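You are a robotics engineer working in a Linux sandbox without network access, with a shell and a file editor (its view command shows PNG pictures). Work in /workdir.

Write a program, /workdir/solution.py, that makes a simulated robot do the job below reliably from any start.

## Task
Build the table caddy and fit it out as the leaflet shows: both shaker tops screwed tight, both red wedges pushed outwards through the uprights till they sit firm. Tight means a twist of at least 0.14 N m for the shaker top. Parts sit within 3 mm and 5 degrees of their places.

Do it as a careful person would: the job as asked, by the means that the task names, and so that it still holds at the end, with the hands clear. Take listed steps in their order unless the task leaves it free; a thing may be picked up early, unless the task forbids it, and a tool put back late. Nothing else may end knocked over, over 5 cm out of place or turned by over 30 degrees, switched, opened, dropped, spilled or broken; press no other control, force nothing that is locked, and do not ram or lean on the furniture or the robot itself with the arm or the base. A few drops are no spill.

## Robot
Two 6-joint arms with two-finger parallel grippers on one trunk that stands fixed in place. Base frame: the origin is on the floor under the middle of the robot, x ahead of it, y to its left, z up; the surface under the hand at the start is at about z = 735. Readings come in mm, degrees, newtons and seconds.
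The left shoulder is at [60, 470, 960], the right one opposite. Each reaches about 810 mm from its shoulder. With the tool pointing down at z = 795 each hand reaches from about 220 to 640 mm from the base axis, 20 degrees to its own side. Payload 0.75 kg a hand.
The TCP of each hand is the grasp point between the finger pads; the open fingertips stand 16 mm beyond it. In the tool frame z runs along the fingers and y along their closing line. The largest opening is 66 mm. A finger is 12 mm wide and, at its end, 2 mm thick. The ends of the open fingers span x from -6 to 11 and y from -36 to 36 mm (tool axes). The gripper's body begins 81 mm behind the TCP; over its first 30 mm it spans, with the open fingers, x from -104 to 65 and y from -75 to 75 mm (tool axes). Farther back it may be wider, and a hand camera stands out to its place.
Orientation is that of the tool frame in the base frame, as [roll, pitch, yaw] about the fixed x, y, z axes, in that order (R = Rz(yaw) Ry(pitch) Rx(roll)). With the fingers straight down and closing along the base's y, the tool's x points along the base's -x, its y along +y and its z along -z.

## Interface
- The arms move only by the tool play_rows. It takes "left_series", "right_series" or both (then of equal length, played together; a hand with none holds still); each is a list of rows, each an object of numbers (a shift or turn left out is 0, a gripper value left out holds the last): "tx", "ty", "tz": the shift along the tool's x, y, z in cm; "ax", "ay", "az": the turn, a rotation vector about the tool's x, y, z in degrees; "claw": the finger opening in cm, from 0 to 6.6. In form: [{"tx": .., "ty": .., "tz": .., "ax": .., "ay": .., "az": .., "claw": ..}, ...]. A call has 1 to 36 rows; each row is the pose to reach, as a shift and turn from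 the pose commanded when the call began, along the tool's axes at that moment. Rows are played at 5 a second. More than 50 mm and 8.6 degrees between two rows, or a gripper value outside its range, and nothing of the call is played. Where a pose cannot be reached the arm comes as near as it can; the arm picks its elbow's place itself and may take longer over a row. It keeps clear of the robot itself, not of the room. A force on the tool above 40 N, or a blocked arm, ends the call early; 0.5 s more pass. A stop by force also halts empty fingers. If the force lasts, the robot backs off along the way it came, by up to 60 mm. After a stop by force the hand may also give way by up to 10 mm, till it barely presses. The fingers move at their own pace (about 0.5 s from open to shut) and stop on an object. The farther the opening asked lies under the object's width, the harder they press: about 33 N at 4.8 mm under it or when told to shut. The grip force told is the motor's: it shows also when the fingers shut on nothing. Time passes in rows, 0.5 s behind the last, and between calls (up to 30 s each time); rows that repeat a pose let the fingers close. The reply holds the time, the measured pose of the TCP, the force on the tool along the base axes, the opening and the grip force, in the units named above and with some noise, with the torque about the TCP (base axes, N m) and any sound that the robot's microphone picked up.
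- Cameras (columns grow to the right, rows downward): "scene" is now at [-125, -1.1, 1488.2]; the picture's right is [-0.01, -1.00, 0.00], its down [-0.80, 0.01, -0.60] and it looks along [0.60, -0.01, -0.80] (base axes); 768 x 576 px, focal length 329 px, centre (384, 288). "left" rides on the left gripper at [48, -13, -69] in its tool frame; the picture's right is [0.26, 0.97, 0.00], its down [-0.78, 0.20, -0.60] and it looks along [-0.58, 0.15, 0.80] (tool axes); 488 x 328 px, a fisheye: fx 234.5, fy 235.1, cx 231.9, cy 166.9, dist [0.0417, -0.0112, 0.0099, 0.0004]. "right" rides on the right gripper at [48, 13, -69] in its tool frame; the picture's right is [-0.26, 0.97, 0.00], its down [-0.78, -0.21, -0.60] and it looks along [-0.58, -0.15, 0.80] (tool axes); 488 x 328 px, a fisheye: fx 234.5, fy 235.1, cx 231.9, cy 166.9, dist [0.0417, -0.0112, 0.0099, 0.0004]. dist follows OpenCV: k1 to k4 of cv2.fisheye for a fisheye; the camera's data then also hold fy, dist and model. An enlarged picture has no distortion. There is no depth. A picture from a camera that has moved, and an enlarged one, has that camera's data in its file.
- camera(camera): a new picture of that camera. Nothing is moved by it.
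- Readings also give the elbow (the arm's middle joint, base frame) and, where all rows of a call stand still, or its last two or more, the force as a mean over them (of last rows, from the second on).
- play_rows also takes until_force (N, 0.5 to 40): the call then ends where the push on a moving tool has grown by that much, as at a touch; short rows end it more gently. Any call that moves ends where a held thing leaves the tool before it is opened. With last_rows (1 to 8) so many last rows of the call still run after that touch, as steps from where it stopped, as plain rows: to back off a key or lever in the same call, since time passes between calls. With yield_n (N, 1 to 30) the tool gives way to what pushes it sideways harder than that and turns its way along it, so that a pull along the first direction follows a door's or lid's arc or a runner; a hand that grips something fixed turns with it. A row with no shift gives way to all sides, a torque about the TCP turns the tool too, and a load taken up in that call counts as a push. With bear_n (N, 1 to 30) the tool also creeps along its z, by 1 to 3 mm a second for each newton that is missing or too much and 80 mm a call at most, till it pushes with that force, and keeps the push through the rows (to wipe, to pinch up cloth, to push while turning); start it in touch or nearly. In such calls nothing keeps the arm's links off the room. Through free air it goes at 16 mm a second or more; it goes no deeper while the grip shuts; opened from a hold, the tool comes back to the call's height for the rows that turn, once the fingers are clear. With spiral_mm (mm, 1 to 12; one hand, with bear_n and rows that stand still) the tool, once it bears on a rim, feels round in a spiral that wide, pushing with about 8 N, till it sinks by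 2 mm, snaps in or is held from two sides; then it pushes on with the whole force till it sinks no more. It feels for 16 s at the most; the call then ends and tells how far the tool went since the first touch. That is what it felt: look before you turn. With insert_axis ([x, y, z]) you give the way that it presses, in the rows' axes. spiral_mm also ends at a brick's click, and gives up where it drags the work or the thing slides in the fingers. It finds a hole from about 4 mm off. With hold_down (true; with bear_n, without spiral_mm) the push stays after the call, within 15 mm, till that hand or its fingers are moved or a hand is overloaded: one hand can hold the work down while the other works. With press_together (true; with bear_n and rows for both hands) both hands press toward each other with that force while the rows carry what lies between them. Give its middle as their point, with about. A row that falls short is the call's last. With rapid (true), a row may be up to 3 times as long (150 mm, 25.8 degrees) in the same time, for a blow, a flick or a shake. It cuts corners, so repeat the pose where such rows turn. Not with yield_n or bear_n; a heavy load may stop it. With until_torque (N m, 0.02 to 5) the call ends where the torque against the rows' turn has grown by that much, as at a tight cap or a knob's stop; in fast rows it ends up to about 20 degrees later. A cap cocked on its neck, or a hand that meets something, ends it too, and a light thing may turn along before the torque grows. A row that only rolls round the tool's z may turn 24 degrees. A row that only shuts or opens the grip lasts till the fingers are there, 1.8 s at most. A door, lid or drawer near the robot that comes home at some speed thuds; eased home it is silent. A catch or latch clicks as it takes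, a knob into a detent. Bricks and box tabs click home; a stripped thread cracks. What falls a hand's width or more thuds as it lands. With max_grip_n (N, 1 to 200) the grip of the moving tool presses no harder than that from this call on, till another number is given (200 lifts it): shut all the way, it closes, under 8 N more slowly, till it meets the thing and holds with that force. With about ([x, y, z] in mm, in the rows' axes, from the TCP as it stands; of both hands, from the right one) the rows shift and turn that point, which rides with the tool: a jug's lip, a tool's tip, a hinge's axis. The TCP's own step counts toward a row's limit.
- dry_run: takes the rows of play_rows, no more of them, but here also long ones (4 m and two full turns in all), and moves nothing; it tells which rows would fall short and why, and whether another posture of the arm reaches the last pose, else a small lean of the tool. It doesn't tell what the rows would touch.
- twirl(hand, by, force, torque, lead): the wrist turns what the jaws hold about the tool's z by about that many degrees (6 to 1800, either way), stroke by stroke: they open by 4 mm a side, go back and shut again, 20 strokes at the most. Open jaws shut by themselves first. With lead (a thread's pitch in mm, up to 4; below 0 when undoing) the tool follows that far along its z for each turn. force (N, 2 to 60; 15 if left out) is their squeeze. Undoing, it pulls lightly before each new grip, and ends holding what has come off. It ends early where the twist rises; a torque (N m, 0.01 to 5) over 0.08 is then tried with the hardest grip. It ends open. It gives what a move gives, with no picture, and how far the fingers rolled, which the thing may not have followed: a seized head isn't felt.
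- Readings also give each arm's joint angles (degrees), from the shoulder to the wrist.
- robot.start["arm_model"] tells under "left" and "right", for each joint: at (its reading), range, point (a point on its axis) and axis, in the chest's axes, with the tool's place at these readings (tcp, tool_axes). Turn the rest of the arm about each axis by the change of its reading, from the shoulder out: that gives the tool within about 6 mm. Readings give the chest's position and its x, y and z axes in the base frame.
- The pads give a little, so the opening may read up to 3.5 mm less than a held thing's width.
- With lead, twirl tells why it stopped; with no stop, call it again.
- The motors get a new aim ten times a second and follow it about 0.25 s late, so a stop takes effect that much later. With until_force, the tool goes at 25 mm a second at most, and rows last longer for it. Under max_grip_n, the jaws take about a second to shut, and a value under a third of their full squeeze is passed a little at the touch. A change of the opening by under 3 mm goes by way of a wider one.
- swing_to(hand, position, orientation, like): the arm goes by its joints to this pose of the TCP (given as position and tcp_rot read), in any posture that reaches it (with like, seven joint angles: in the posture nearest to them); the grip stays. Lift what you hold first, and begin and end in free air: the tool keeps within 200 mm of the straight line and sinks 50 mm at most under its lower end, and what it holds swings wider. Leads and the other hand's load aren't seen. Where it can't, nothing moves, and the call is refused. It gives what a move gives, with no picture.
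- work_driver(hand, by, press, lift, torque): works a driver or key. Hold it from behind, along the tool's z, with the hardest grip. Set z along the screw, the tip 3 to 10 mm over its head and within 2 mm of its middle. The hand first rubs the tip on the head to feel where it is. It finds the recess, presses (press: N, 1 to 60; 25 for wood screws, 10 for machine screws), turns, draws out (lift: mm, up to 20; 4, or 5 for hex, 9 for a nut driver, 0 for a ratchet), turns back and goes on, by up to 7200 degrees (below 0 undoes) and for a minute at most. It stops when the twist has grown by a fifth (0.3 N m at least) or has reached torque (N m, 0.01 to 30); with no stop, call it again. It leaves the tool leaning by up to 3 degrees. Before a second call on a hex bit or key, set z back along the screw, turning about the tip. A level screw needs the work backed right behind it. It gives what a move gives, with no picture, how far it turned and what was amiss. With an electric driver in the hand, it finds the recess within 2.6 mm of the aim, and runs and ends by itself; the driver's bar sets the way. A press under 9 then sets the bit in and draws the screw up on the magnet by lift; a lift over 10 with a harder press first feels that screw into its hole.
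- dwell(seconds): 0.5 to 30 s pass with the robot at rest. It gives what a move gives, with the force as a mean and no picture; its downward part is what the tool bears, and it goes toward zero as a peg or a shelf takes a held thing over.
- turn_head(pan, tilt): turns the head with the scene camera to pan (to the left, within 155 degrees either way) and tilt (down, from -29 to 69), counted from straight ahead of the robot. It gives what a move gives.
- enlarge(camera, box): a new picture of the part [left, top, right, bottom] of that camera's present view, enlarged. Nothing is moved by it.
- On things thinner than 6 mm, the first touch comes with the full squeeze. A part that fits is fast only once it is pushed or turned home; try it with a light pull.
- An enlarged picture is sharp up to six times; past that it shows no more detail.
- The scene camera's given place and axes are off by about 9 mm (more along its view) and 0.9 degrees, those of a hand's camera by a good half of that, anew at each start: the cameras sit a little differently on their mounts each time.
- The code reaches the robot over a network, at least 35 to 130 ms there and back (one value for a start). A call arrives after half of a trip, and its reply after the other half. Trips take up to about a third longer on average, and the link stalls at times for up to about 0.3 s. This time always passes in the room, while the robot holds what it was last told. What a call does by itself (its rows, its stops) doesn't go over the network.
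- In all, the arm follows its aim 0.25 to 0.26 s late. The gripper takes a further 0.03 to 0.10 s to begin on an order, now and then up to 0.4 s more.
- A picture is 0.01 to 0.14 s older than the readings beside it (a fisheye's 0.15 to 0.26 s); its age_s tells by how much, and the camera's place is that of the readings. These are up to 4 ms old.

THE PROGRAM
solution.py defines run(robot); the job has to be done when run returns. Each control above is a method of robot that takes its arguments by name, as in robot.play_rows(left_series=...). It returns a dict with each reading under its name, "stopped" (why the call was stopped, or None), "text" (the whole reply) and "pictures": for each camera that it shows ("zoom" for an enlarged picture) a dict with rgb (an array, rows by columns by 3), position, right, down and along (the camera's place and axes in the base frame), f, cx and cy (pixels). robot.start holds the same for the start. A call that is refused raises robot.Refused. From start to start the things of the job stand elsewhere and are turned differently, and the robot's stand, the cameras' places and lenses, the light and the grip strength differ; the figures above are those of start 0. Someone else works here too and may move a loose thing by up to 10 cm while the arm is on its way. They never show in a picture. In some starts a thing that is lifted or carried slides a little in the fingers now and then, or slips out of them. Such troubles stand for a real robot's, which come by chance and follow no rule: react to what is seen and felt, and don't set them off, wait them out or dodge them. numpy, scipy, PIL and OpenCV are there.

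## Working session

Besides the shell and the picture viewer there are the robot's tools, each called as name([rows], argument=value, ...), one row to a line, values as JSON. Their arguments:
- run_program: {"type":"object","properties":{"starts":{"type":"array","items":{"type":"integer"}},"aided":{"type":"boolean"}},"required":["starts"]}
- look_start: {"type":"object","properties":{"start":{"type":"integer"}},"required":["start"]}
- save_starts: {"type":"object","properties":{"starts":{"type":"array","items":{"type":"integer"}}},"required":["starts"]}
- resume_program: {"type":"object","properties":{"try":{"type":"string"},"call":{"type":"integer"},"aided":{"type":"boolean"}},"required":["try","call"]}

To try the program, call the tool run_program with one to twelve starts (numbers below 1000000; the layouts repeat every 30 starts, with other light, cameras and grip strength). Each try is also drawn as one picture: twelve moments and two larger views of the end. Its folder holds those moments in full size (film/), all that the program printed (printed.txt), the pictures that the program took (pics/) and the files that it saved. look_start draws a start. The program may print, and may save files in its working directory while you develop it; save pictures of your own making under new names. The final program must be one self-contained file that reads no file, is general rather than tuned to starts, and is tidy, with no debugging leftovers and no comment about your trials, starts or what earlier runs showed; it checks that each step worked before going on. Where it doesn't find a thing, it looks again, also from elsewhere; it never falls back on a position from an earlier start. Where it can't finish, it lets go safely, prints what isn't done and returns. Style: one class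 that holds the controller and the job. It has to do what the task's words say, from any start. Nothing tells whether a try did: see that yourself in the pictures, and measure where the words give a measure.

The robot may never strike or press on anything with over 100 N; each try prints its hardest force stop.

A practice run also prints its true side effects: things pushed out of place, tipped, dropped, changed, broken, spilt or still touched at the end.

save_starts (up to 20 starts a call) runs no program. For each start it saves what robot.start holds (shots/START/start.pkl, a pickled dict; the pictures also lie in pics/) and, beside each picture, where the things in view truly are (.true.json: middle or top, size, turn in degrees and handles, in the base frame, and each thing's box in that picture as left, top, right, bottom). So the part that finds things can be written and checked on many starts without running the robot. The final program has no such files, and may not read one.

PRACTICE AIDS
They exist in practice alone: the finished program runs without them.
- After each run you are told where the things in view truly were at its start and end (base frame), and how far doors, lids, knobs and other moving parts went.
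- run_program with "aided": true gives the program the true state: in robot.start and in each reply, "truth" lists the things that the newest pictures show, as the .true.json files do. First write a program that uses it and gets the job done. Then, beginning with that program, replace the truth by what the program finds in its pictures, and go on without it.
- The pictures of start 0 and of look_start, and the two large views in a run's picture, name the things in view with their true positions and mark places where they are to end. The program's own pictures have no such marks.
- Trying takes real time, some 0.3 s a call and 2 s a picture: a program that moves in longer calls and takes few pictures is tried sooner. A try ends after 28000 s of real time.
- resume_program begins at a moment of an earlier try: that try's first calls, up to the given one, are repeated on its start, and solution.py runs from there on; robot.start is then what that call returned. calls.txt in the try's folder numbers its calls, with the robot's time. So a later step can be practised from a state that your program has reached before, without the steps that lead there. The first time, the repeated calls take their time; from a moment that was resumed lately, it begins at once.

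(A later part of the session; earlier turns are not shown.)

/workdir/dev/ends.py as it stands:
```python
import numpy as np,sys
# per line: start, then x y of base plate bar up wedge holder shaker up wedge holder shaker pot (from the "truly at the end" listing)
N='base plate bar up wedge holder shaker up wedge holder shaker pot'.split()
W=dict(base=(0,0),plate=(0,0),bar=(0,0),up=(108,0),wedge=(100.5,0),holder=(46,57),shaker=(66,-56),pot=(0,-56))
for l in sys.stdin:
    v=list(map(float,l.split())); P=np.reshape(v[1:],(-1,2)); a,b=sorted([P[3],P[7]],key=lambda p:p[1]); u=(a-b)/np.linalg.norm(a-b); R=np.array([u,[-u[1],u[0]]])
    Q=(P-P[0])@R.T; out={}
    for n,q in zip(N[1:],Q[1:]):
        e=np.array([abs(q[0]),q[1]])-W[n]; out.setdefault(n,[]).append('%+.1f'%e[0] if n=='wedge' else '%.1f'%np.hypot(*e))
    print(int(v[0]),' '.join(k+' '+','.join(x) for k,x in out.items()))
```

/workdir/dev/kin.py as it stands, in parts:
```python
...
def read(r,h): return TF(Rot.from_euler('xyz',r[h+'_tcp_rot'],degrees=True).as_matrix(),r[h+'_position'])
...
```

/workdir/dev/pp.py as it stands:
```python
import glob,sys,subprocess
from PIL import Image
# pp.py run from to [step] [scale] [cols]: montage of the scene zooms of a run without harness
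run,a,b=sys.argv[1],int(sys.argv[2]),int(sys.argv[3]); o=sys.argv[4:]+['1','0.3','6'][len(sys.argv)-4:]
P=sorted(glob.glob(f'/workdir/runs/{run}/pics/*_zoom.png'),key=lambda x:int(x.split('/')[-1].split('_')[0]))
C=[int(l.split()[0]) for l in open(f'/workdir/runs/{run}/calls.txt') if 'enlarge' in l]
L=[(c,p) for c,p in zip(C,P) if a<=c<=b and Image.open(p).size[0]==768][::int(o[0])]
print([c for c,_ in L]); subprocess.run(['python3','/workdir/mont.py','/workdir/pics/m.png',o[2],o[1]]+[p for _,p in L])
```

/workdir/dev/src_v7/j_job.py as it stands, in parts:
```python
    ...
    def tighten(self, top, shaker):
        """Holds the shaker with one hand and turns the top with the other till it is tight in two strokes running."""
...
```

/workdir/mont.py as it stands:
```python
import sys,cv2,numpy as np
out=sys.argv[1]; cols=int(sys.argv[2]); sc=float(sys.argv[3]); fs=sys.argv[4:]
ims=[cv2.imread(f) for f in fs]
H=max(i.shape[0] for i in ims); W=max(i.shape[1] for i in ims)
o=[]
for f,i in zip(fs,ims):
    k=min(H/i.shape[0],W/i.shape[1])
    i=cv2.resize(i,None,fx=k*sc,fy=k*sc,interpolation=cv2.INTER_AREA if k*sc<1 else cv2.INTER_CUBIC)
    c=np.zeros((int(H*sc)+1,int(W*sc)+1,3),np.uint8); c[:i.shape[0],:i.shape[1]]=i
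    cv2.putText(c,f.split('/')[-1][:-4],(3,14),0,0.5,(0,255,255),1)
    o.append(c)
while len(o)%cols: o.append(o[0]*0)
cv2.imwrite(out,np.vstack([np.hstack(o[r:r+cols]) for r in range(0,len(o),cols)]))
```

run_program(starts=[124,125,126,127,128,129,138,142,143,150,151,152])

```text
start 124: the program ran to its end; ended at 1428 s after 928 calls; force stops 0; side effects: none; picture: runs/040_start124/film.png
truly, at the start (base frame, mm): caddy base middle [533.0, -82.0, 743.0], turned 84.0 degrees; pierced plate middle [515.0, 250.0, 755.0], turned -90.0 degrees; handle bar middle [349.0, -81.0, 742.0], turned -83.0 degrees; dark upright middle [570.0, -260.0, 852.0], turned -90.0 degrees; red wedge middle [510.0, -290.0, 743.0], turned -105.0 degrees; lacquered holder middle [324.0, 115.0, 794.0], turned 89.0 degrees; spice shaker middle [406.0, -325.0, 772.0], turned -173.0 degrees; dark upright middle [570.0, -340.0, 852.0], turned -90.0 degrees; red wedge middle [474.0, -467.0, 743.0], turned -64.0 degrees; lacquered holder middle [343.0, 282.0, 794.0], turned 60.0 degrees; spice shaker middle [486.0, -382.0, 772.0], turned -29.0 degrees; toothpick pot middle [338.0, -300.0, 766.0], turned 14.0 degrees; shaker top middle [327.0, -386.0, 743.0], turned -41.0 degrees; shaker top middle [630.0, -469.0, 743.0], turned -104.0 degrees
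truly, at the end (base frame, mm): caddy base middle [403.0, -25.0, 743.0], turned 94.0 degrees; pierced plate middle [404.0, -25.0, 785.0], turned -86.0 degrees; handle bar middle [403.0, -25.0, 928.0], turned -85.0 degrees; dark upright middle [412.0, -133.0, 850.0], turned -86.0 degrees; red wedge middle [411.0, -127.0, 943.0], turned -85.0 degrees; lacquered holder middle [464.0, -66.0, 810.0], turned -86.0 degrees; spice shaker middle [354.0, -94.0, 788.0], turned 147.0 degrees; dark upright middle [395.0, 82.0, 850.0], turned -86.0 degrees; red wedge middle [396.0, 76.0, 944.0], turned 94.0 degrees; lacquered holder middle [457.0, 26.0, 810.0], turned 4.0 degrees; spice shaker middle [343.0, 38.0, 788.0], turned -17.0 degrees; toothpick pot middle [348.0, -28.0, 782.0], turned 113.0 degrees; shaker top middle [343.0, 38.0, 823.0], turned -60.0 degrees; shaker top middle [354.0, -94.0, 823.0], turned -17.0 degrees
The caddy is built and fitted out.

start 125: the program ran to its end; ended at 1484 s after 956 calls; force stops 0; side effects: none; picture: runs/040_start125/film.png
truly, at the start (base frame, mm): caddy base middle [549.0, -63.0, 743.0], turned 179.0 degrees; pierced plate middle [565.0, 250.0, 755.0], turned -90.0 degrees; handle bar middle [355.0, -131.0, 742.0], turned -82.0 degrees; dark upright middle [620.0, -260.0, 852.0], turned -90.0 degrees; red wedge middle [517.0, -324.0, 743.0], turned -112.0 degrees; lacquered holder middle [367.0, 217.0, 794.0], turned -24.0 degrees; spice shaker middle [448.0, -236.0, 772.0], turned -4.0 degrees; dark upright middle [620.0, -340.0, 852.0], turned -90.0 degrees; red wedge middle [624.0, -539.0, 743.0], turned 12.0 degrees; lacquered holder middle [391.0, 397.0, 794.0], turned -73.0 degrees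; spice shaker middle [716.0, -408.0, 772.0], turned -27.0 degrees; toothpick pot middle [703.0, -272.0, 766.0], turned 116.0 degrees; shaker top middle [389.0, -343.0, 743.0], turned 59.0 degrees; shaker top middle [422.0, -511.0, 743.0], turned 41.0 degrees
truly, at the end (base frame, mm): caddy base middle [412.0, -21.0, 743.0], turned -89.0 degrees; pierced plate middle [412.0, -20.0, 785.0], turned -89.0 degrees; handle bar middle [412.0, -20.0, 928.0], turned -89.0 degrees; dark upright middle [414.0, -128.0, 850.0], turned -89.0 degrees; red wedge middle [414.0, -122.0, 944.0], turned -88.0 degrees; lacquered holder middle [468.0, 26.0, 810.0], turned 91.0 degrees; spice shaker middle [354.0, 44.0, 788.0], turned 141.0 degrees; dark upright middle [409.0, 87.0, 850.0], turned -89.0 degrees; red wedge middle [410.0, 82.0, 943.0], turned 90.0 degrees; lacquered holder middle [470.0, -66.0, 810.0], turned 91.0 degrees; spice shaker middle [358.0, -86.0, 788.0], turned -96.0 degrees; toothpick pot middle [356.0, -21.0, 782.0], turned 90.0 degrees; shaker top middle [354.0, 44.0, 823.0], turned 74.0 degrees; shaker top middle [358.0, -86.0, 823.0], turned 51.0 degrees
The caddy is built and fitted out.

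start 126: the program ran to its end; ended at 1478 s after 953 calls; force stops 0; side effects: none; picture: runs/040_start126/film.png
truly, at the start (base frame, mm): caddy base middle [514.0, -40.0, 743.0], turned 170.0 degrees; pierced plate middle [515.0, 300.0, 755.0], turned -90.0 degrees; handle bar middle [300.0, -34.0, 742.0], turned -97.0 degrees; dark upright middle [570.0, -210.0, 852.0], turned -90.0 degrees; red wedge middle [502.0, -353.0, 743.0], turned 120.0 degrees; lacquered holder middle [320.0, 228.0, 794.0], turned 135.0 degrees; spice shaker middle [295.0, -273.0, 772.0], turned -69.0 degrees; dark upright middle [570.0, -290.0, 852.0], turned -90.0 degrees; red wedge middle [440.0, -340.0, 743.0], turned -4.0 degrees; lacquered holder middle [314.0, 349.0, 794.0], turned 25.0 degrees; spice shaker middle [684.0, -373.0, 772.0], turned 18.0 degrees; toothpick pot middle [438.0, -214.0, 766.0], turned -78.0 degrees; shaker top middle [471.0, -453.0, 743.0], turned -25.0 degrees; shaker top middle [376.0, -464.0, 743.0], turned 126.0 degrees
truly, at the end (base frame, mm): caddy base middle [405.0, -20.0, 743.0], turned -87.0 degrees; pierced plate middle [404.0, -20.0, 785.0], turned -87.0 degrees; handle bar middle [405.0, -20.0, 928.0], turned 93.0 degrees; dark upright middle [411.0, -127.0, 850.0], turned -87.0 degrees; red wedge middle [399.0, 81.0, 944.0], turned 92.0 degrees; lacquered holder middle [464.0, -62.0, 810.0], turned 3.0 degrees; spice shaker middle [345.0, 43.0, 788.0], turned 71.0 degrees; dark upright middle [399.0, 88.0, 850.0], turned -87.0 degrees; red wedge middle [410.0, -121.0, 944.0], turned -87.0 degrees; lacquered holder middle [459.0, 30.0, 810.0], turned -87.0 degrees; spice shaker middle [351.0, -88.0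, 788.0], turned -99.0 degrees; toothpick pot middle [348.0, -23.0, 782.0], turned -106.0 degrees; shaker top middle [351.0, -88.0, 823.0], turned -21.0 degrees; shaker top middle [345.0, 43.0, 823.0], turned 23.0 degrees
The caddy is built and fitted out.

start 127: the program ran to its end; ended at 1400 s after 905 calls; force stops 0; side effects: none; picture: runs/040_start127/film.png
truly, at the start (base frame, mm): caddy base middle [481.0, 50.0, 743.0], turned -18.0 degrees; pierced plate middle [515.0, 350.0, 755.0], turned -90.0 degrees; handle bar middle [272.0, 33.0, 742.0], turned 88.0 degrees; dark upright middle [570.0, -160.0, 852.0], turned -90.0 degrees; red wedge middle [276.0, -250.0, 743.0], turned -110.0 degrees; lacquered holder middle [338.0, 280.0, 794.0], turned -117.0 degrees; spice shaker middle [553.0, -357.0, 772.0], turned -28.0 degrees; dark upright middle [570.0, -240.0, 852.0], turned -90.0 degrees; red wedge middle [667.0, -132.0, 743.0], turned -141.0 degrees; lacquered holder middle [335.0, 495.0, 794.0], turned 110.0 degrees; spice shaker middle [421.0, -235.0, 772.0], turned 14.0 degrees; toothpick pot middle [427.0, -298.0, 766.0], turned 33.0 degrees; shaker top middle [661.0, -395.0, 743.0], turned -10.0 degrees; shaker top middle [416.0, -390.0, 743.0], turned -16.0 degrees
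truly, at the end (base frame, mm): caddy base middle [414.0, -14.0, 743.0], turned -83.0 degrees; pierced plate middle [415.0, -14.0, 785.0], turned -83.0 degrees; handle bar middle [414.0, -14.0, 928.0], turned -83.0 degrees; dark upright middle [427.0, -121.0, 850.0], turned -83.0 degrees; red wedge middle [402.0, 87.0, 944.0], turned 97.0 degrees; lacquered holder middle [476.0, -52.0, 810.0], turned 97.0 degrees; spice shaker middle [368.0, -85.0, 788.0], turned 101.0 degrees; dark upright middle [401.0, 93.0, 850.0], turned -83.0 degrees; red wedge middle [427.0, -116.0, 943.0], turned -82.0 degrees; lacquered holder middle [465.0, 40.0, 810.0], turned -83.0 degrees; spice shaker middle [351.0, 46.0, 788.0], turned 117.0 degrees; toothpick pot middle [359.0, -20.0, 782.0], turned -93.0 degrees; shaker top middle [368.0, -85.0, 823.0], turned 152.0 degrees; shaker top middle [351.0, 46.0, 823.0], turned -73.0 degrees
The caddy is built and fitted out.

start 128: the program ran to its end; ended at 1443 s after 930 calls; force stops 0; side effects: none; picture: runs/040_start128/film.png
truly, at the start (base frame, mm): caddy base middle [539.0, 19.0, 743.0], turned 3.0 degrees; pierced plate middle [515.0, 300.0, 755.0], turned -90.0 degrees; handle bar middle [319.0, -5.0, 742.0], turned 95.0 degrees; dark upright middle [570.0, -210.0, 852.0], turned -90.0 degrees; red wedge middle [454.0, -231.0, 743.0], turned -55.0 degrees; lacquered holder middle [340.0, 204.0, 794.0], turned -31.0 degrees; spice shaker middle [414.0, -389.0, 772.0], turned -118.0 degrees; dark upright middle [570.0, -290.0, 852.0], turned -90.0 degrees; red wedge middle [515.0, -387.0, 743.0], turned -101.0 degrees; lacquered holder middle [334.0, 359.0, 794.0], turned -148.0 degrees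; spice shaker middle [482.0, -317.0, 772.0], turned -88.0 degrees; toothpick pot middle [393.0, -280.0, 766.0], turned 35.0 degrees; shaker top middle [476.0, -137.0, 743.0], turned 52.0 degrees; shaker top middle [740.0, -275.0, 743.0], turned 162.0 degrees
truly, at the end (base frame, mm): caddy base middle [392.0, -20.0, 743.0], turned -85.0 degrees; pierced plate middle [392.0, -20.0, 785.0], turned -85.0 degrees; handle bar middle [392.0, -20.0, 928.0], turned -85.0 degrees; dark upright middle [402.0, -127.0, 850.0], turned -85.0 degrees; red wedge middle [402.0, -121.0, 943.0], turned -85.0 degrees; lacquered holder middle [454.0, -60.0, 810.0], turned 5.0 degrees; spice shaker middle [331.0, 41.0, 788.0], turned 92.0 degrees; dark upright middle [382.0, 87.0, 850.0], turned -85.0 degrees; red wedge middle [383.0, 81.0, 944.0], turned 94.0 degrees; lacquered holder middle [444.0, 32.0, 810.0], turned -85.0 degrees; spice shaker middle [344.0, -90.0, 788.0], turned 8.0 degrees; toothpick pot middle [336.0, -24.0, 782.0], turned 18.0 degrees; shaker top middle [331.0, 41.0, 823.0], turned -44.0 degrees; shaker top middle [344.0, -90.0, 823.0], turned -27.0 degrees
The caddy is built and fitted out.

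start 129: the program ran to its end; ended at 1694 s after 1107 calls; force stops 0; side effects: none; picture: runs/040_start129/film.png
truly, at the start (base frame, mm): caddy base middle [522.0, -65.0, 743.0], turned 87.0 degrees; pierced plate middle [515.0, 250.0, 755.0], turned -90.0 degrees; handle bar middle [323.0, -82.0, 742.0], turned -77.0 degrees; dark upright middle [570.0, -260.0, 852.0], turned -90.0 degrees; red wedge middle [663.0, -374.0, 743.0], turned 111.0 degrees; lacquered holder middle [348.0, 237.0, 794.0], turned 153.0 degrees; spice shaker middle [499.0, -239.0, 772.0], turned 165.0 degrees; dark upright middle [570.0, -340.0, 852.0], turned -90.0 degrees; red wedge middle [399.0, -273.0, 743.0], turned 113.0 degrees; lacquered holder middle [343.0, 397.0, 794.0], turned 44.0 degrees; spice shaker middle [547.0, -488.0, 772.0], turned 100.0 degrees; toothpick pot middle [301.0, -391.0, 766.0], turned 167.0 degrees; shaker top middle [376.0, -358.0, 743.0], turned -106.0 degrees; shaker top middle [330.0, -524.0, 743.0], turned 79.0 degrees
truly, at the end (base frame, mm): caddy base middle [410.0, -24.0, 743.0], turned 94.0 degrees; pierced plate middle [411.0, -23.0, 785.0], turned -86.0 degrees; handle bar middle [410.0, -24.0, 928.0], turned -86.0 degrees; dark upright middle [418.0, -131.0, 850.0], turned -86.0 degrees; red wedge middle [418.0, -125.0, 944.0], turned -85.0 degrees; lacquered holder middle [470.0, -65.0, 810.0], turned 4.0 degrees; spice shaker middle [360.0, -92.0, 788.0], turned 77.0 degrees; dark upright middle [402.0, 84.0, 850.0], turned -86.0 degrees; red wedge middle [403.0, 78.0, 944.0], turned 94.0 degrees; lacquered holder middle [463.0, 27.0, 810.0], turned -176.0 degrees; spice shaker middle [349.0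, 39.0, 788.0], turned -115.0 degrees; toothpick pot middle [354.0, -27.0, 782.0], turned -85.0 degrees; shaker top middle [349.0, 39.0, 823.0], turned 161.0 degrees; shaker top middle [360.0, -92.0, 823.0], turned -42.0 degrees
drawing the base near: the right arm stopped: stopped in row 9 (right hand): the held thing left the tool; the commanded pose is now the measured one
drawing the base near: the right arm stopped: stopped in row 10 (right hand): the held thing left the tool; the commanded pose is now the measured one
The caddy is built and fitted out.

start 138: the program ran to its end; ended at 1578 s after 972 calls; force stops 0; side effects: none; picture: runs/040_start138/film.png
truly, at the start (base frame, mm): caddy base middle [490.0, 44.0, 743.0], turned -87.0 degrees; pierced plate middle [515.0, 350.0, 755.0], turned -90.0 degrees; handle bar middle [324.0, 80.0, 742.0], turned -85.0 degrees; dark upright middle [570.0, -160.0, 852.0], turned -90.0 degrees; red wedge middle [296.0, -165.0, 743.0], turned 13.0 degrees; lacquered holder middle [346.0, 299.0, 794.0], turned -85.0 degrees; spice shaker middle [286.0, -105.0, 772.0], turned 20.0 degrees; dark upright middle [570.0, -240.0, 852.0], turned -90.0 degrees; red wedge middle [644.0, -96.0, 743.0], turned -148.0 degrees; lacquered holder middle [352.0, 457.0, 794.0], turned 15.0 degrees; spice shaker middle [635.0, -160.0, 772.0], turned -72.0 degrees; toothpick pot middle [492.0, -298.0, 766.0], turned -120.0 degrees; shaker top middle [380.0, -380.0, 743.0], turned 116.0 degrees; shaker top middle [522.0, -396.0, 743.0], turned 131.0 degrees
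truly, at the end (base frame, mm): caddy base middle [395.0, -20.0, 743.0], turned -86.0 degrees; pierced plate middle [395.0, -19.0, 785.0], turned -86.0 degrees; handle bar middle [396.0, -20.0, 928.0], turned 94.0 degrees; dark upright middle [403.0, -127.0, 850.0], turned -86.0 degrees; red wedge middle [388.0, 82.0, 944.0], turned 94.0 degrees; lacquered holder middle [448.0, 31.0, 810.0], turned 94.0 degrees; spice shaker middle [334.0, 42.0, 788.0], turned 160.0 degrees; dark upright middle [388.0, 88.0, 850.0], turned -86.0 degrees; red wedge middle [403.0, -121.0, 944.0], turned -86.0 degrees; lacquered holder middle [455.0, -61.0, 810.0], turned -176.0 degrees; spice shaker middle [344.0, -88.0, 788.0], turned -35.0 degrees; toothpick pot middle [339.0, -23.0, 782.0], turned 31.0 degrees; shaker top middle [334.0, 42.0, 823.0], turned -16.0 degrees; shaker top middle [344.0, -88.0, 823.0], turned -120.0 degrees
The caddy is built and fitted out.

start 142: the program ran to its end; ended at 1497 s after 958 calls; force stops 0; side effects: none; picture: runs/040_start142/film.png
truly, at the start (base frame, mm): caddy base middle [504.0, 7.0, 743.0], turned -88.0 degrees; pierced plate middle [515.0, 300.0, 755.0], turned -90.0 degrees; handle bar middle [337.0, -17.0, 742.0], turned 100.0 degrees; dark upright middle [570.0, -210.0, 852.0], turned -90.0 degrees; red wedge middle [706.0, -321.0, 743.0], turned -133.0 degrees; lacquered holder middle [317.0, 262.0, 794.0], turned 158.0 degrees; spice shaker middle [360.0, -417.0, 772.0], turned 94.0 degrees; dark upright middle [570.0, -290.0, 852.0], turned -90.0 degrees; red wedge middle [434.0, -426.0, 743.0], turned -116.0 degrees; lacquered holder middle [441.0, 507.0, 794.0], turned -71.0 degrees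; spice shaker middle [569.0, -412.0, 772.0], turned 163.0 degrees; toothpick pot middle [443.0, -215.0, 766.0], turned 55.0 degrees; shaker top middle [647.0, -94.0, 743.0], turned 177.0 degrees; shaker top middle [368.0, -334.0, 743.0], turned -126.0 degrees
truly, at the end (base frame, mm): caddy base middle [397.0, -18.0, 743.0], turned -86.0 degrees; pierced plate middle [398.0, -17.0, 785.0], turned -86.0 degrees; handle bar middle [397.0, -18.0, 928.0], turned -85.0 degrees; dark upright middle [406.0, -126.0, 850.0], turned 94.0 degrees; red wedge middle [405.0, -120.0, 943.0], turned -86.0 degrees; lacquered holder middle [450.0, 32.0, 810.0], turned -176.0 degrees; spice shaker middle [336.0, 44.0, 788.0], turned 100.0 degrees; dark upright middle [389.0, 90.0, 850.0], turned -86.0 degrees; red wedge middle [390.0, 84.0, 943.0], turned 94.0 degrees; lacquered holder middle [457.0, -59.0, 810.0], turned -86.0 degrees; spice shaker middle [348.0, -87.0, 788.0], turned -119.0 degrees; toothpick pot middle [341.0, -21.0, 782.0], turned 21.0 degrees; shaker top middle [336.0, 44.0, 823.0], turned 59.0 degrees; shaker top middle [348.0, -87.0, 823.0], turned -32.0 degrees
left holder: the holder is not where it was
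The caddy is built and fitted out.

start 143: the program ran to its end; ended at 1503 s after 956 calls; force stops 0; side effects: none; picture: runs/040_start143/film.png
truly, at the start (base frame, mm): caddy base middle [521.0, -29.0, 743.0], turned -90.0 degrees; pierced plate middle [515.0, 250.0, 755.0], turned -90.0 degrees; handle bar middle [305.0, 2.0, 742.0], turned -86.0 degrees; dark upright middle [570.0, -260.0, 852.0], turned -90.0 degrees; red wedge middle [472.0, -337.0, 743.0], turned -84.0 degrees; lacquered holder middle [332.0, 210.0, 794.0], turned -125.0 degrees; spice shaker middle [376.0, -335.0, 772.0], turned -135.0 degrees; dark upright middle [570.0, -340.0, 852.0], turned -90.0 degrees; red wedge middle [675.0, -261.0, 743.0], turned 126.0 degrees; lacquered holder middle [335.0, 359.0, 794.0], turned 67.0 degrees; spice shaker middle [684.0, -343.0, 772.0], turned -72.0 degrees; toothpick pot middle [756.0, -305.0, 766.0], turned 62.0 degrees; shaker top middle [476.0, -522.0, 743.0], turned 40.0 degrees; shaker top middle [389.0, -430.0, 743.0], turned -143.0 degrees
truly, at the end (base frame, mm): caddy base middle [402.0, -28.0, 743.0], turned -87.0 degrees; pierced plate middle [403.0, -28.0, 785.0], turned -87.0 degrees; handle bar middle [403.0, -29.0, 928.0], turned 93.0 degrees; dark upright middle [408.0, -136.0, 850.0], turned 93.0 degrees; red wedge middle [398.0, 73.0, 944.0], turned 92.0 degrees; lacquered holder middle [456.0, 21.0, 810.0], turned 3.0 degrees; spice shaker middle [344.0, 35.0, 788.0], turned 57.0 degrees; dark upright middle [397.0, 79.0, 850.0], turned -87.0 degrees; red wedge middle [408.0, -131.0, 943.0], turned -88.0 degrees; lacquered holder middle [461.0, -71.0, 810.0], turned -87.0 degrees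; spice shaker middle [351.0, -96.0, 788.0], turned 24.0 degrees; toothpick pot middle [347.0, -31.0, 782.0], turned -10.0 degrees; shaker top middle [351.0, -96.0, 823.0], turned -106.0 degrees; shaker top middle [344.0, 35.0, 823.0], turned -41.0 degrees
fastening the left shaker top: the right hand missed its grasp
The caddy is built and fitted out.

start 150: the program ran to its end; ended at 1452 s after 903 calls; force stops 0; side effects: none; picture: runs/040_start150/film.png
truly, at the start (base frame, mm): caddy base middle [587.0, -60.0, 743.0], turned -90.0 degrees; pierced plate middle [565.0, 250.0, 755.0], turned -90.0 degrees; handle bar middle [423.0, -51.0, 742.0], turned -91.0 degrees; dark upright middle [620.0, -260.0, 852.0], turned -90.0 degrees; red wedge middle [525.0, -382.0, 743.0], turned 33.0 degrees; lacquered holder middle [406.0, 280.0, 794.0], turned 86.0 degrees; spice shaker middle [628.0, -562.0, 772.0], turned -108.0 degrees; dark upright middle [620.0, -340.0, 852.0], turned -90.0 degrees; red wedge middle [406.0, -504.0, 743.0], turned -125.0 degrees; lacquered holder middle [399.0, 405.0, 794.0], turned 159.0 degrees; spice shaker middle [445.0, -294.0, 772.0], turned 180.0 degrees; toothpick pot middle [428.0, -437.0, 766.0], turned 24.0 degrees; shaker top middle [526.0, -270.0, 743.0], turned 98.0 degrees; shaker top middle [369.0, -270.0, 743.0], turned -23.0 degrees
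truly, at the end (base frame, mm): caddy base middle [412.0, -24.0, 743.0], turned -92.0 degrees; pierced plate middle [413.0, -24.0, 785.0], turned -92.0 degrees; handle bar middle [413.0, -24.0, 928.0], turned -92.0 degrees; dark upright middle [410.0, -132.0, 850.0], turned -92.0 degrees; red wedge middle [410.0, -126.0, 943.0], turned -91.0 degrees; lacquered holder middle [470.0, 21.0, 810.0], turned 178.0 degrees; spice shaker middle [356.0, -87.0, 788.0], turned 108.0 degrees; dark upright middle [416.0, 83.0, 850.0], turned -92.0 degrees; red wedge middle [416.0, 76.0, 944.0], turned 88.0 degrees; lacquered holder middle [469.0, -71.0, 810.0], turned 178.0 degrees; spice shaker middle [359.0, 45.0, 788.0], turned 157.0 degrees; toothpick pot middle [357.0, -21.0, 782.0], turned 4.0 degrees; shaker top middle [356.0, -87.0, 823.0], turned -81.0 degrees; shaker top middle [359.0, 45.0, 823.0], turned -4.0 degrees
toothpick pot: the toothpick pot is not where it was
The caddy is built and fitted out.

start 151: the program ran to its end; ended at 1802 s after 1173 calls; force stops 0; side effects: none; picture: runs/040_start151/film.png
truly, at the start (base frame, mm): caddy base middle [491.0, 106.0, 743.0], turned -99.0 degrees; pierced plate middle [515.0, 400.0, 755.0], turned -90.0 degrees; handle bar middle [335.0, 100.0, 742.0], turned -90.0 degrees; dark upright middle [570.0, -110.0, 852.0], turned -90.0 degrees; red wedge middle [290.0, -290.0, 743.0], turned 44.0 degrees; lacquered holder middle [311.0, 373.0, 794.0], turned -163.0 degrees; spice shaker middle [385.0, -177.0, 772.0], turned 52.0 degrees; dark upright middle [570.0, -190.0, 852.0], turned -90.0 degrees; red wedge middle [496.0, -94.0, 743.0], turned 96.0 degrees; lacquered holder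 middle [335.0, 535.0, 794.0], turned -79.0 degrees; spice shaker middle [513.0, -313.0, 772.0], turned 61.0 degrees; toothpick pot middle [491.0, -234.0, 766.0], turned -168.0 degrees; shaker top middle [266.0, 89.0, 743.0], turned -56.0 degrees; shaker top middle [499.0, -167.0, 743.0], turned -121.0 degrees
truly, at the end (base frame, mm): caddy base middle [405.0, -20.0, 743.0], turned -86.0 degrees; pierced plate middle [405.0, -20.0, 785.0], turned -86.0 degrees; handle bar middle [405.0, -20.0, 928.0], turned -86.0 degrees; dark upright middle [412.0, -128.0, 850.0], turned -86.0 degrees; red wedge middle [411.0, -122.0, 944.0], turned -85.0 degrees; lacquered holder middle [459.0, 31.0, 810.0], turned 4.0 degrees; spice shaker middle [344.0, 44.0, 788.0], turned 7.0 degrees; dark upright middle [398.0, 87.0, 850.0], turned -86.0 degrees; red wedge middle [399.0, 82.0, 943.0], turned 94.0 degrees; lacquered holder middle [464.0, -61.0, 810.0], turned 94.0 degrees; spice shaker middle [354.0, -88.0, 788.0], turned 163.0 degrees; toothpick pot middle [349.0, -23.0, 782.0], turned 174.0 degrees; shaker top middle [344.0, 44.0, 823.0], turned -117.0 degrees; shaker top middle [354.0, -88.0, 823.0], turned 65.0 degrees
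right upright: the right upright does not sit right
The caddy is built and fitted out.

start 152: the program ran to its end; ended at 1435 s after 928 calls; force stops 0; side effects: none; picture: runs/040_start152/film.png
truly, at the start (base frame, mm): caddy base middle [457.0, -4.0, 743.0], turned -11.0 degrees; pierced plate middle [465.0, 300.0, 755.0], turned -90.0 degrees; handle bar middle [229.0, -36.0, 742.0], turned 93.0 degrees; dark upright middle [520.0, -210.0, 852.0], turned -90.0 degrees; red wedge middle [348.0, -434.0, 743.0], turned -71.0 degrees; lacquered holder middle [290.0, 257.0, 794.0], turned -178.0 degrees; spice shaker middle [616.0, -321.0, 772.0], turned 138.0 degrees; dark upright middle [520.0, -290.0, 852.0], turned -90.0 degrees; red wedge middle [539.0, -379.0, 743.0], turned 153.0 degrees; lacquered holder middle [300.0, 454.0, 794.0], turned 170.0 degrees; spice shaker middle [346.0, -326.0, 772.0], turned -36.0 degrees; toothpick pot middle [329.0, -236.0, 766.0], turned 45.0 degrees; shaker top middle [259.0, -461.0, 743.0], turned 41.0 degrees; shaker top middle [498.0, -441.0, 743.0], turned 27.0 degrees; leaflet middle [768.0, 31.0, 868.0], turned -99.0 degrees
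truly, at the end (base frame, mm): caddy base middle [396.0, -19.0, 743.0], turned -87.0 degrees; pierced plate middle [396.0, -18.0, 785.0], turned -88.0 degrees; handle bar middle [396.0, -19.0, 928.0], turned -87.0 degrees; dark upright middle [400.0, -126.0, 850.0], turned -87.0 degrees; red wedge middle [391.0, 83.0, 943.0], turned 92.0 degrees; lacquered holder middle [455.0, -61.0, 810.0], turned 2.0 degrees; spice shaker middle [337.0, 46.0, 788.0], turned -50.0 degrees; dark upright middle [391.0, 89.0, 850.0], turned -87.0 degrees; red wedge middle [400.0, -120.0, 943.0], turned -88.0 degrees; lacquered holder middle [450.0, 31.0, 810.0], turned -88.0 degrees; spice shaker middle [343.0, -86.0, 788.0], turned -5.0 degrees; toothpick pot middle [340.0, -20.0, 782.0], turned 11.0 degrees; shaker top middle [337.0, 46.0, 823.0], turned 147.0 degrees; shaker top middle [343.0, -86.0, 823.0], turned -143.0 degrees
The caddy is built and fitted out.
```

```bash
cd /workdir; python3 dev/ends.py <<'E'
124 403 -25 404 -25 403 -25 412 -133 411 -127 464 -66 354 -94 395 82 396 76 457 26 343 38 348 -28
125 412 -21 412 -20 412 -20 414 -128 414 -122 468 26 354 44 409 87 410 82 470 -66 358 -86 356 -21
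126 405 -20 404 -20 405 -20 411 -127 399 81 464 -62 345 43 399 88 410 -121 459 30 351 -88 348 -23
127 414 -14 415 -14 414 -14 427 -121 402 87 476 -52 368 -85 401 93 427 -116 465 40 351 46 359 -20
128 392 -20 392 -20 392 -20 402 -127 402 -121 454 -60 331 41 382 87 383 81 444 32 344 -90 336 -24
129 410 -24 411 -23 410 -24 418 -131 418 -125 470 -65 360 -92 402 84 403 78 463 27 349 39 354 -27
138 395 -20 395 -19 396 -20 403 -127 388 82 448 31 334 42 388 88 403 -121 455 -61 344 -88 339 -23
142 397 -18 398 -17 397 -18 406 -126 405 -120 450 32 336 44 389 90 390 84 457 -59 348 -87 341 -21
143 402 -28 403 -28 403 -29 408 -136 398 73 456 21 344 35 397 79 408 -131 461 -71 351 -96 347 -31
150 412 -24 413 -24 413 -24 410 -132 410 -126 470 21 356 -87 416 83 416 76 469 -71 359 45 357 -21
151 405 -20 405 -20 405 -20 412 -128 411 -122 459 31 344 44 398 87 399 82 464 -61 354 -88 349 -23
152 396 -19 396 -18 396 -19 400 -126 391 83 455 -61 337 46 391 89 400 -120 450 31 343 -86 340 -20
E
python3 dev/pp.py 040_start151 200 420 3 0.28 7
```

```text
124 plate 1.0 bar 0.0 up 0.6,0.8 wedge +1.8,+0.7 holder 0.7,1.0 shaker 2.0,1.9 pot 1.6
125 plate 1.0 bar 1.0 up 1.1,0.5 wedge +0.5,+2.5 holder 0.3,0.3 shaker 0.6,2.3 pot 1.3
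126 plate 1.0 bar 0.0 up 0.8,0.2 wedge +0.7,+0.6 holder 0.9,1.0 shaker 0.5,2.0 pot 1.1
127 plate 1.0 bar 0.0 up 0.2,0.2 wedge +1.2,+2.3 holder 0.8,1.5 shaker 2.1,1.4 pot 1.0
128 plate 0.0 bar 0.0 up 0.5,0.5 wedge +1.0,+0.9 holder 1.1,1.0 shaker 1.0,1.9 pot 1.2
129 plate 1.4 bar 0.0 up 0.7,0.3 wedge +0.8,+1.7 holder 0.7,1.0 shaker 2.2,1.4 pot 1.2
138 plate 1.0 bar 1.0 up 0.9,0.6 wedge +1.7,+0.8 holder 1.3,0.9 shaker 0.5,1.8 pot 0.9
142 plate 1.4 bar 0.0 up 0.6,0.6 wedge +1.8,+1.7 holder 0.4,0.6 shaker 0.6,2.0 pot 1.4
143 plate 1.0 bar 1.4 up 0.5,1.0 wedge +0.6,+2.7 holder 0.6,0.3 shaker 1.3,1.7 pot 0.9
150 plate 1.0 bar 1.0 up 1.0,1.4 wedge +1.5,-0.4 holder 0.7,1.4 shaker 2.3,1.9 pot 1.7
151 plate 0.0 bar 0.0 up 0.2,0.8 wedge +1.7,+1.7 holder 1.4,1.5 shaker 2.0,1.6 pot 0.6
152 plate 1.0 bar 0.0 up 1.0,0.5 wedge +1.6,+0.6 holder 1.6,1.9 shaker 1.4,1.3 pot 1.3
[209, 213, 225, 239, 246, 255, 268, 278, 281, 285, 297, 302, 314, 329, 343, 348, 362, 376, 383, 394, 410]
```

View /workdir/pics/m.png

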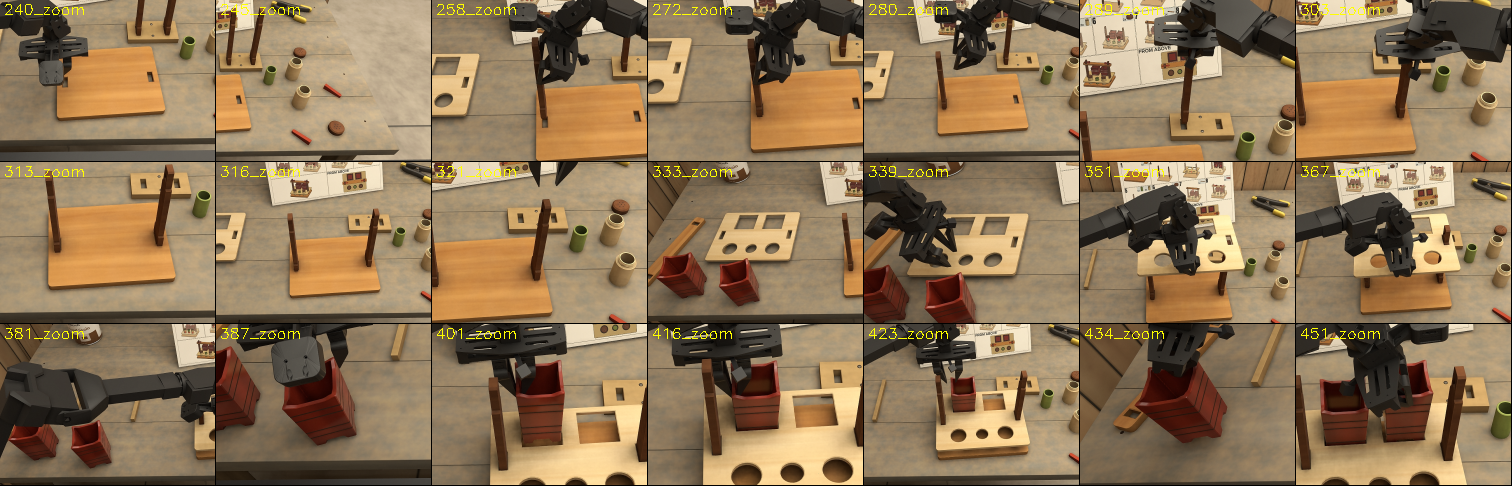

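```bash
cd /workdir && python3 dev/pp.py 040_start129 68 230 2 0.28 7; cp pics/m.png pics/m129.png; grep -n "" runs/040_start143/calls.txt | awk '{printf "%s", substr($4,1,1)} NR%100==0{print ""}' | sed -n 5,8p
```

```text
[75, 77, 85, 93, 95, 97, 99, 108, 116, 118, 120, 122, 125, 135, 144, 146, 163, 166, 170, 179, 190, 197, 200, 203, 216, 224]
eepeepppeepeepppeeppeeeeeppeepppppppeeppeepeepppeeppeepppeeppppppppppppppppppppppppppppppppppppppppp
ppppppppppppppppppppppppppeeppeepppppppppeepppppppppppppppppppppppppppppppeeeeeeeeepeepppppppppppppp
ppppeeppeeppppeeppppppppppppppppppppppppppeeeeepppeeppppeepeepeeppeeppeepeeppppppppppppppppppppppppp
pppppppppppppppppppppppppppppppppppppppeeppeeppppeeppppppppppppppppppppppppppppppeeeeepeeppppppppeep
```

View /workdir/pics/m129.png

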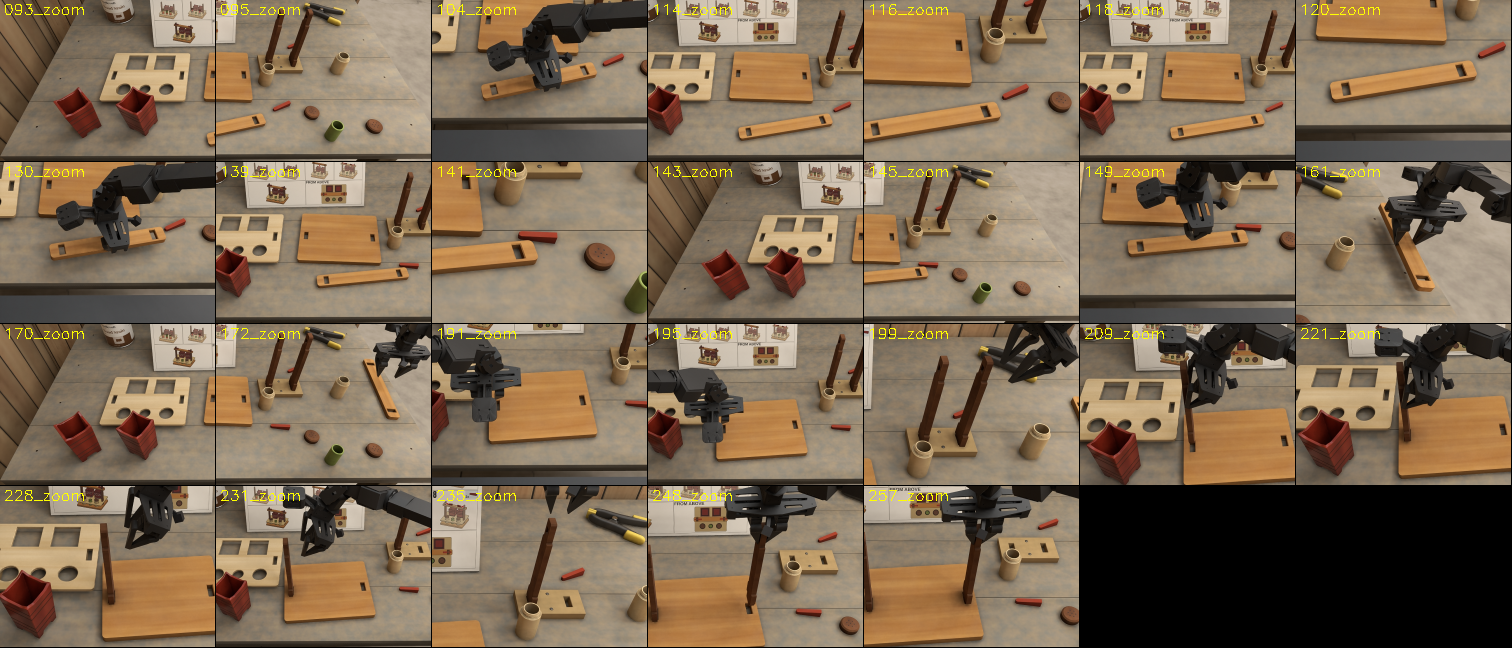

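```bash
cd /workdir && python3 dev/pp.py 040_start143 525 615 1 0.3 6
```

```text
[527, 531, 542, 575, 576, 577, 578, 579, 580, 581, 582, 583, 585, 605, 609, 615]
```

View /workdir/pics/m.png

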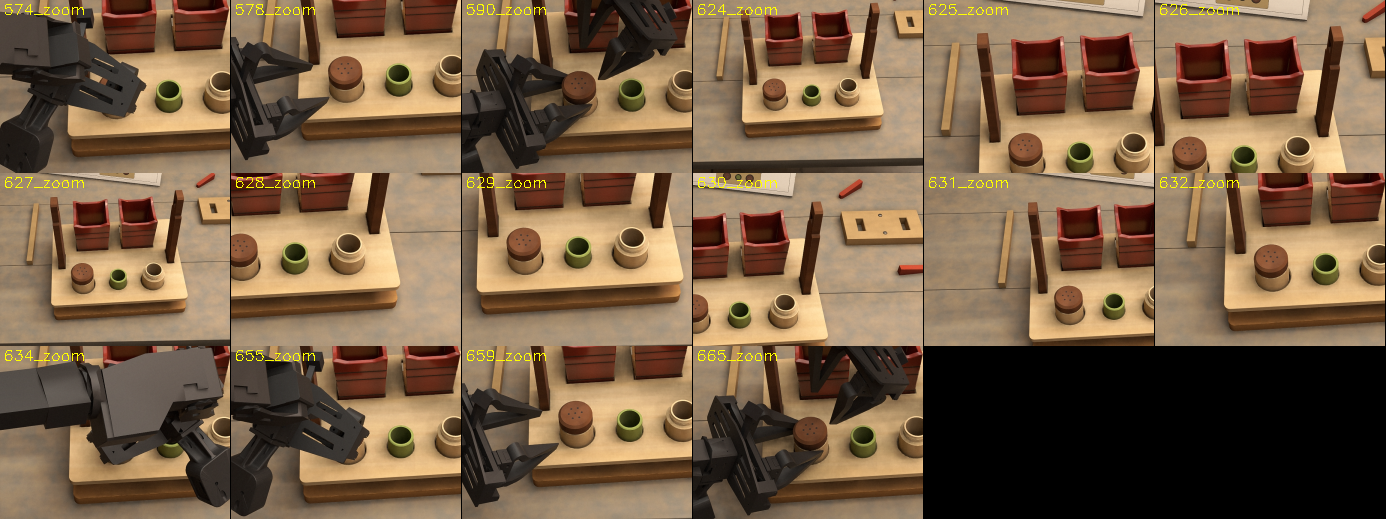

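```bash
cd /workdir && grep -A2 -m3 "height" runs/037_start53/printed.txt | cut -c1-260; sed -n '/>> tighten/,/>> release/p' runs/037_start53/printed.txt | grep -m4 "drive r 1 \|drive l 1 " | cut -c1-260
```

```text
[542 874s] height 64.8
[543 874s] TRUTH base [403. -26. 735.] -88 | shaker [-68.1 -57.7] z16.0 y9 t0 | shaker [ 64.1 -56.3] z16.0 y-63 t0 | top [-68.1 -57.7] z80.0 y-50 t0
[543 874s] SEEN | shaker [ 65.3 -56.3  15.9] t0.4 | shaker [-67.  -56.2  16. ] t0.3 | top [-67.1 -57.1  80.8] t0.4
--
[594 958s] height 63.1
[595 958s] TRUTH base [403. -26. 735.] -88 | shaker [-66.1 -57.7] z16.0 y8 t0 | shaker [ 64.1 -56.3] z16.0 y-63 t0 | top [-66.1 -57.7] z80.0 y-68 t0
[595 958s] SEEN | shaker [ 65.1 -56.5  15.9] t0.2 | shaker [-65.5 -57.3  17.2] t0.2 | top [-65.5 -57.2  80.3] t0.0
--
[701 1134s] height 64.6
[702 1134s] TRUTH base [403. -26. 735.] -88 | shaker [-66.1 -57.7] z16.0 y8 t0 | shaker [ 65.  -57.3] z16.0 y-97 t0 | top [ 65.  -57.3] z80.0 y170 t0 | top [-66.1 -57.7] z80.0 y-69 t0
[702 1134s] SEEN | shaker [ 65.4 -56.2  16.1] t0.1 | shaker [-66.  -56.1  16.2] t0.1 | top [-66.  -55.9  79.3] t0.5 | top [ 64.8 -57.6  80.8] t0.5
[564 918s]   drive r 1 contact err [ 0.5 -0.   0.1  0.3 -0.3  0.5] dq [-0.08 -0.02  0.09  0.25 -0.12 -0.85] F [6.7, 8.1, -2.7] T [-0.12, 0.06, 0.22] oT -0.1 w 40.6
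[565 919s]   drive r 1 contact err [ 0.  -0.2 -0.1  0.4 -0.3  0.5] dq [-0.06 -0.12  0.32  0.34 -0.3  -0.99] F [7.3, 7.8, -1.4] T [-0.16, 0.21, 0.24] oT -0.14 w 40.6
[566 920s]   drive r 1 contact err [ 0.4 -0.  -0.1  0.2 -0.2  0.6] dq [-0.09  0.05 -0.02  0.24  0.01 -0.91] F [4.8, 6.1, -1.1] T [-0.15, 0.23, 0.27] oT -0.2 w 40.6
[567 922s]   drive r 1 contact err [ 0.3 -0.2 -0.1  0.4 -0.3  0.7] dq [-0.11 -0.01  0.14  0.41 -0.1  -1.25] F [5.9, 7.5, -2.7] T [-0.11, 0.21, 0.23] oT -0.15 w 40.6
```

```bash
cd /workdir && cat > dev/twists.py <<'E'
import re,glob,sys,numpy as np
def rel(line,side):
    P=[(n,float(x),int(y)) for n,x,y in re.findall(r'(shaker|top) \[ *(\S+) +\S+ *\] z\S+ y(-?\d+)',line)]
    g={n:y for n,x,y in P if abs(x-66*side)<6}
    return g['top']-g['shaker'] if len(g)==2 else np.nan
for run in sorted(sum([glob.glob('runs/'+a+'*') for a in sys.argv[1:]],[])):
    t=open(run+'/printed.txt').read(); out=[]
    for m in re.finditer(r'>> screw (\w+)(.*?)>> tighten(.*?TRUTH[^\n]*)',t,re.S):
        side=1 if m[1]=='right' else -1
        a=rel([l for l in m[2].split('\n') if 'TRUTH' in l][-1],side); b=rel(m[3].split('\n')[-1],side)
        S=[[(float(x)-float(y))/2 for x,y in re.findall(r'drive . 1 contact.*T \[.*, (\S+)\] oT (\S+)',s)] for s in m[3].split('grip 0')]
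        out.append('%3.0f '%((a-b+90)%360-90)+' '.join('%d:%d-%d'%(len(s),100*np.median(s),100*max(s)) for s in S if s))
    F=re.findall(r'grip 0 w \S+ F (\S+)',t)
    if out: print(run[5:].replace('_start','_'),'F%.0f'%float(F[-1]),' | '.join(out))
E
python3 dev/twists.py 033 035 037
```

```text
033_12 F27   2 4:18-44 |  20 10:23-27 7:16-42 |  17 10:23-43 7:15-44
033_16 F27  23 10:14-25 10:28-32 2:35-38 |  17 7:25-36 8:25-42
033_19 F33  20 10:23-33 6:18-40 |  18 10:21-30 3:29-41
033_21 F33  14 9:21-38 5:26-47 |   7 5:20-37 |  11 10:27-34 9:26-37
033_23 F25  19 10:23-28 10:23-28 |  23 10:20-30 10:21-29
033_25 F21  19 10:18-22 10:26-30 10:13-22 10:18-27 10:20-33 |  22 10:19-24 10:25-28 2:36-45
033_26 F33  21 10:22-28 6:21-43 |   1 2:37-47 |  16 10:19-26 6:26-37 2:35-40
033_27 F28  12 10:21-37 2:32-37 |  19 10:21-26 10:21-31
033_28 F33  22 10:19-27 6:27-36 |  17 10:16-23 8:25-41 3:25-39
033_29 F33  22 10:20-29 4:28-43 |  17 10:21-30 7:24-37
033_5 F33  17 10:14-29 8:23-39 8:23-41 |  18 10:19-28 5:27-37
035_33 F26  16 9:19-36 8:19-38 |  17 10:15-25 10:24-31 4:33-44
035_45 F32  11 10:27-41 2:30-38 |  13 10:16-26 4:24-41 2:39-50
035_46 F28  19 10:19-26 7:28-51 6:9-36 |  17 10:27-33 10:22-35
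035_47 F33  17 10:21-34 10:25-30 |  20 10:23-29 3:33-43
035_48 F33  19 10:20-28 3:27-39 1:43-43 |  15 10:20-27 7:25-47
035_49 F33  21 10:23-27 5:28-43 |  16 10:24-41 5:19-44
035_50 F22  21 10:16-23 7:26-37 3:25-36 |  19 10:18-26 5:28-44 3:35-44
035_51 F33  22 10:19-21 9:27-38 9:29-36 |  16 10:22-30 5:29-40
035_52 F33  24 10:13-21 7:27-40 2:30-39 |  17 10:18-24 10:16-38 10:19-32
035_54 F34  21 10:20-33 10:24-33 |  18 10:24-34 8:25-38
035_55 F33  19 10:19-27 10:23-28 10:22-35 |  21 10:23-31 9:23-42
037_53 F20  17 10:21-29 10:18-28 |  25 10:9-18 10:15-24 10:17-29 10:17-28 10:24-28 8:28-47
037_56 F33  22 10:15-23 8:26-44 4:33-49 |  17 10:26-32 4:30-37
037_57 F33  22 10:15-22 6:29-37 1:41-41 |  19 10:17-26 6:24-38 5:9-40
037_58 F26  21 10:22-26 10:21-32 10:19-29 3:34-40 2:35-36 |  19 10:14-25 10:26-35 2:31-37
037_59 F23  10 10:19-31 4:32-39 |  19 10:19-20 10:26-34 6:16-36
037_60 F30  21 10:27-31 7:28-37 |  17 10:17-24 10:25-33 7:18-39
037_61 F33  22 10:20-25 10:26-39 5:15-46 |  14 9:31-52 7:12-43
037_62 F24  21 10:22-27 10:27-33 |  16 10:22-34 10:18-38
037_63 F26  19 10:22-34 7:27-39 |  17 10:17-26 8:27-41 4:28-43
037_64 F33  23 10:17-24 5:28-54 2:41-51 |  18 10:21-28 8:29-45
037_65 F27  22 9:21-37 10:29-37 |  13 10:24-30 2:29-36
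037_84 F33  25 10:16-24 6:31-43 7:15-40 |  18 10:14-22 8:26-37 3:34-46
```

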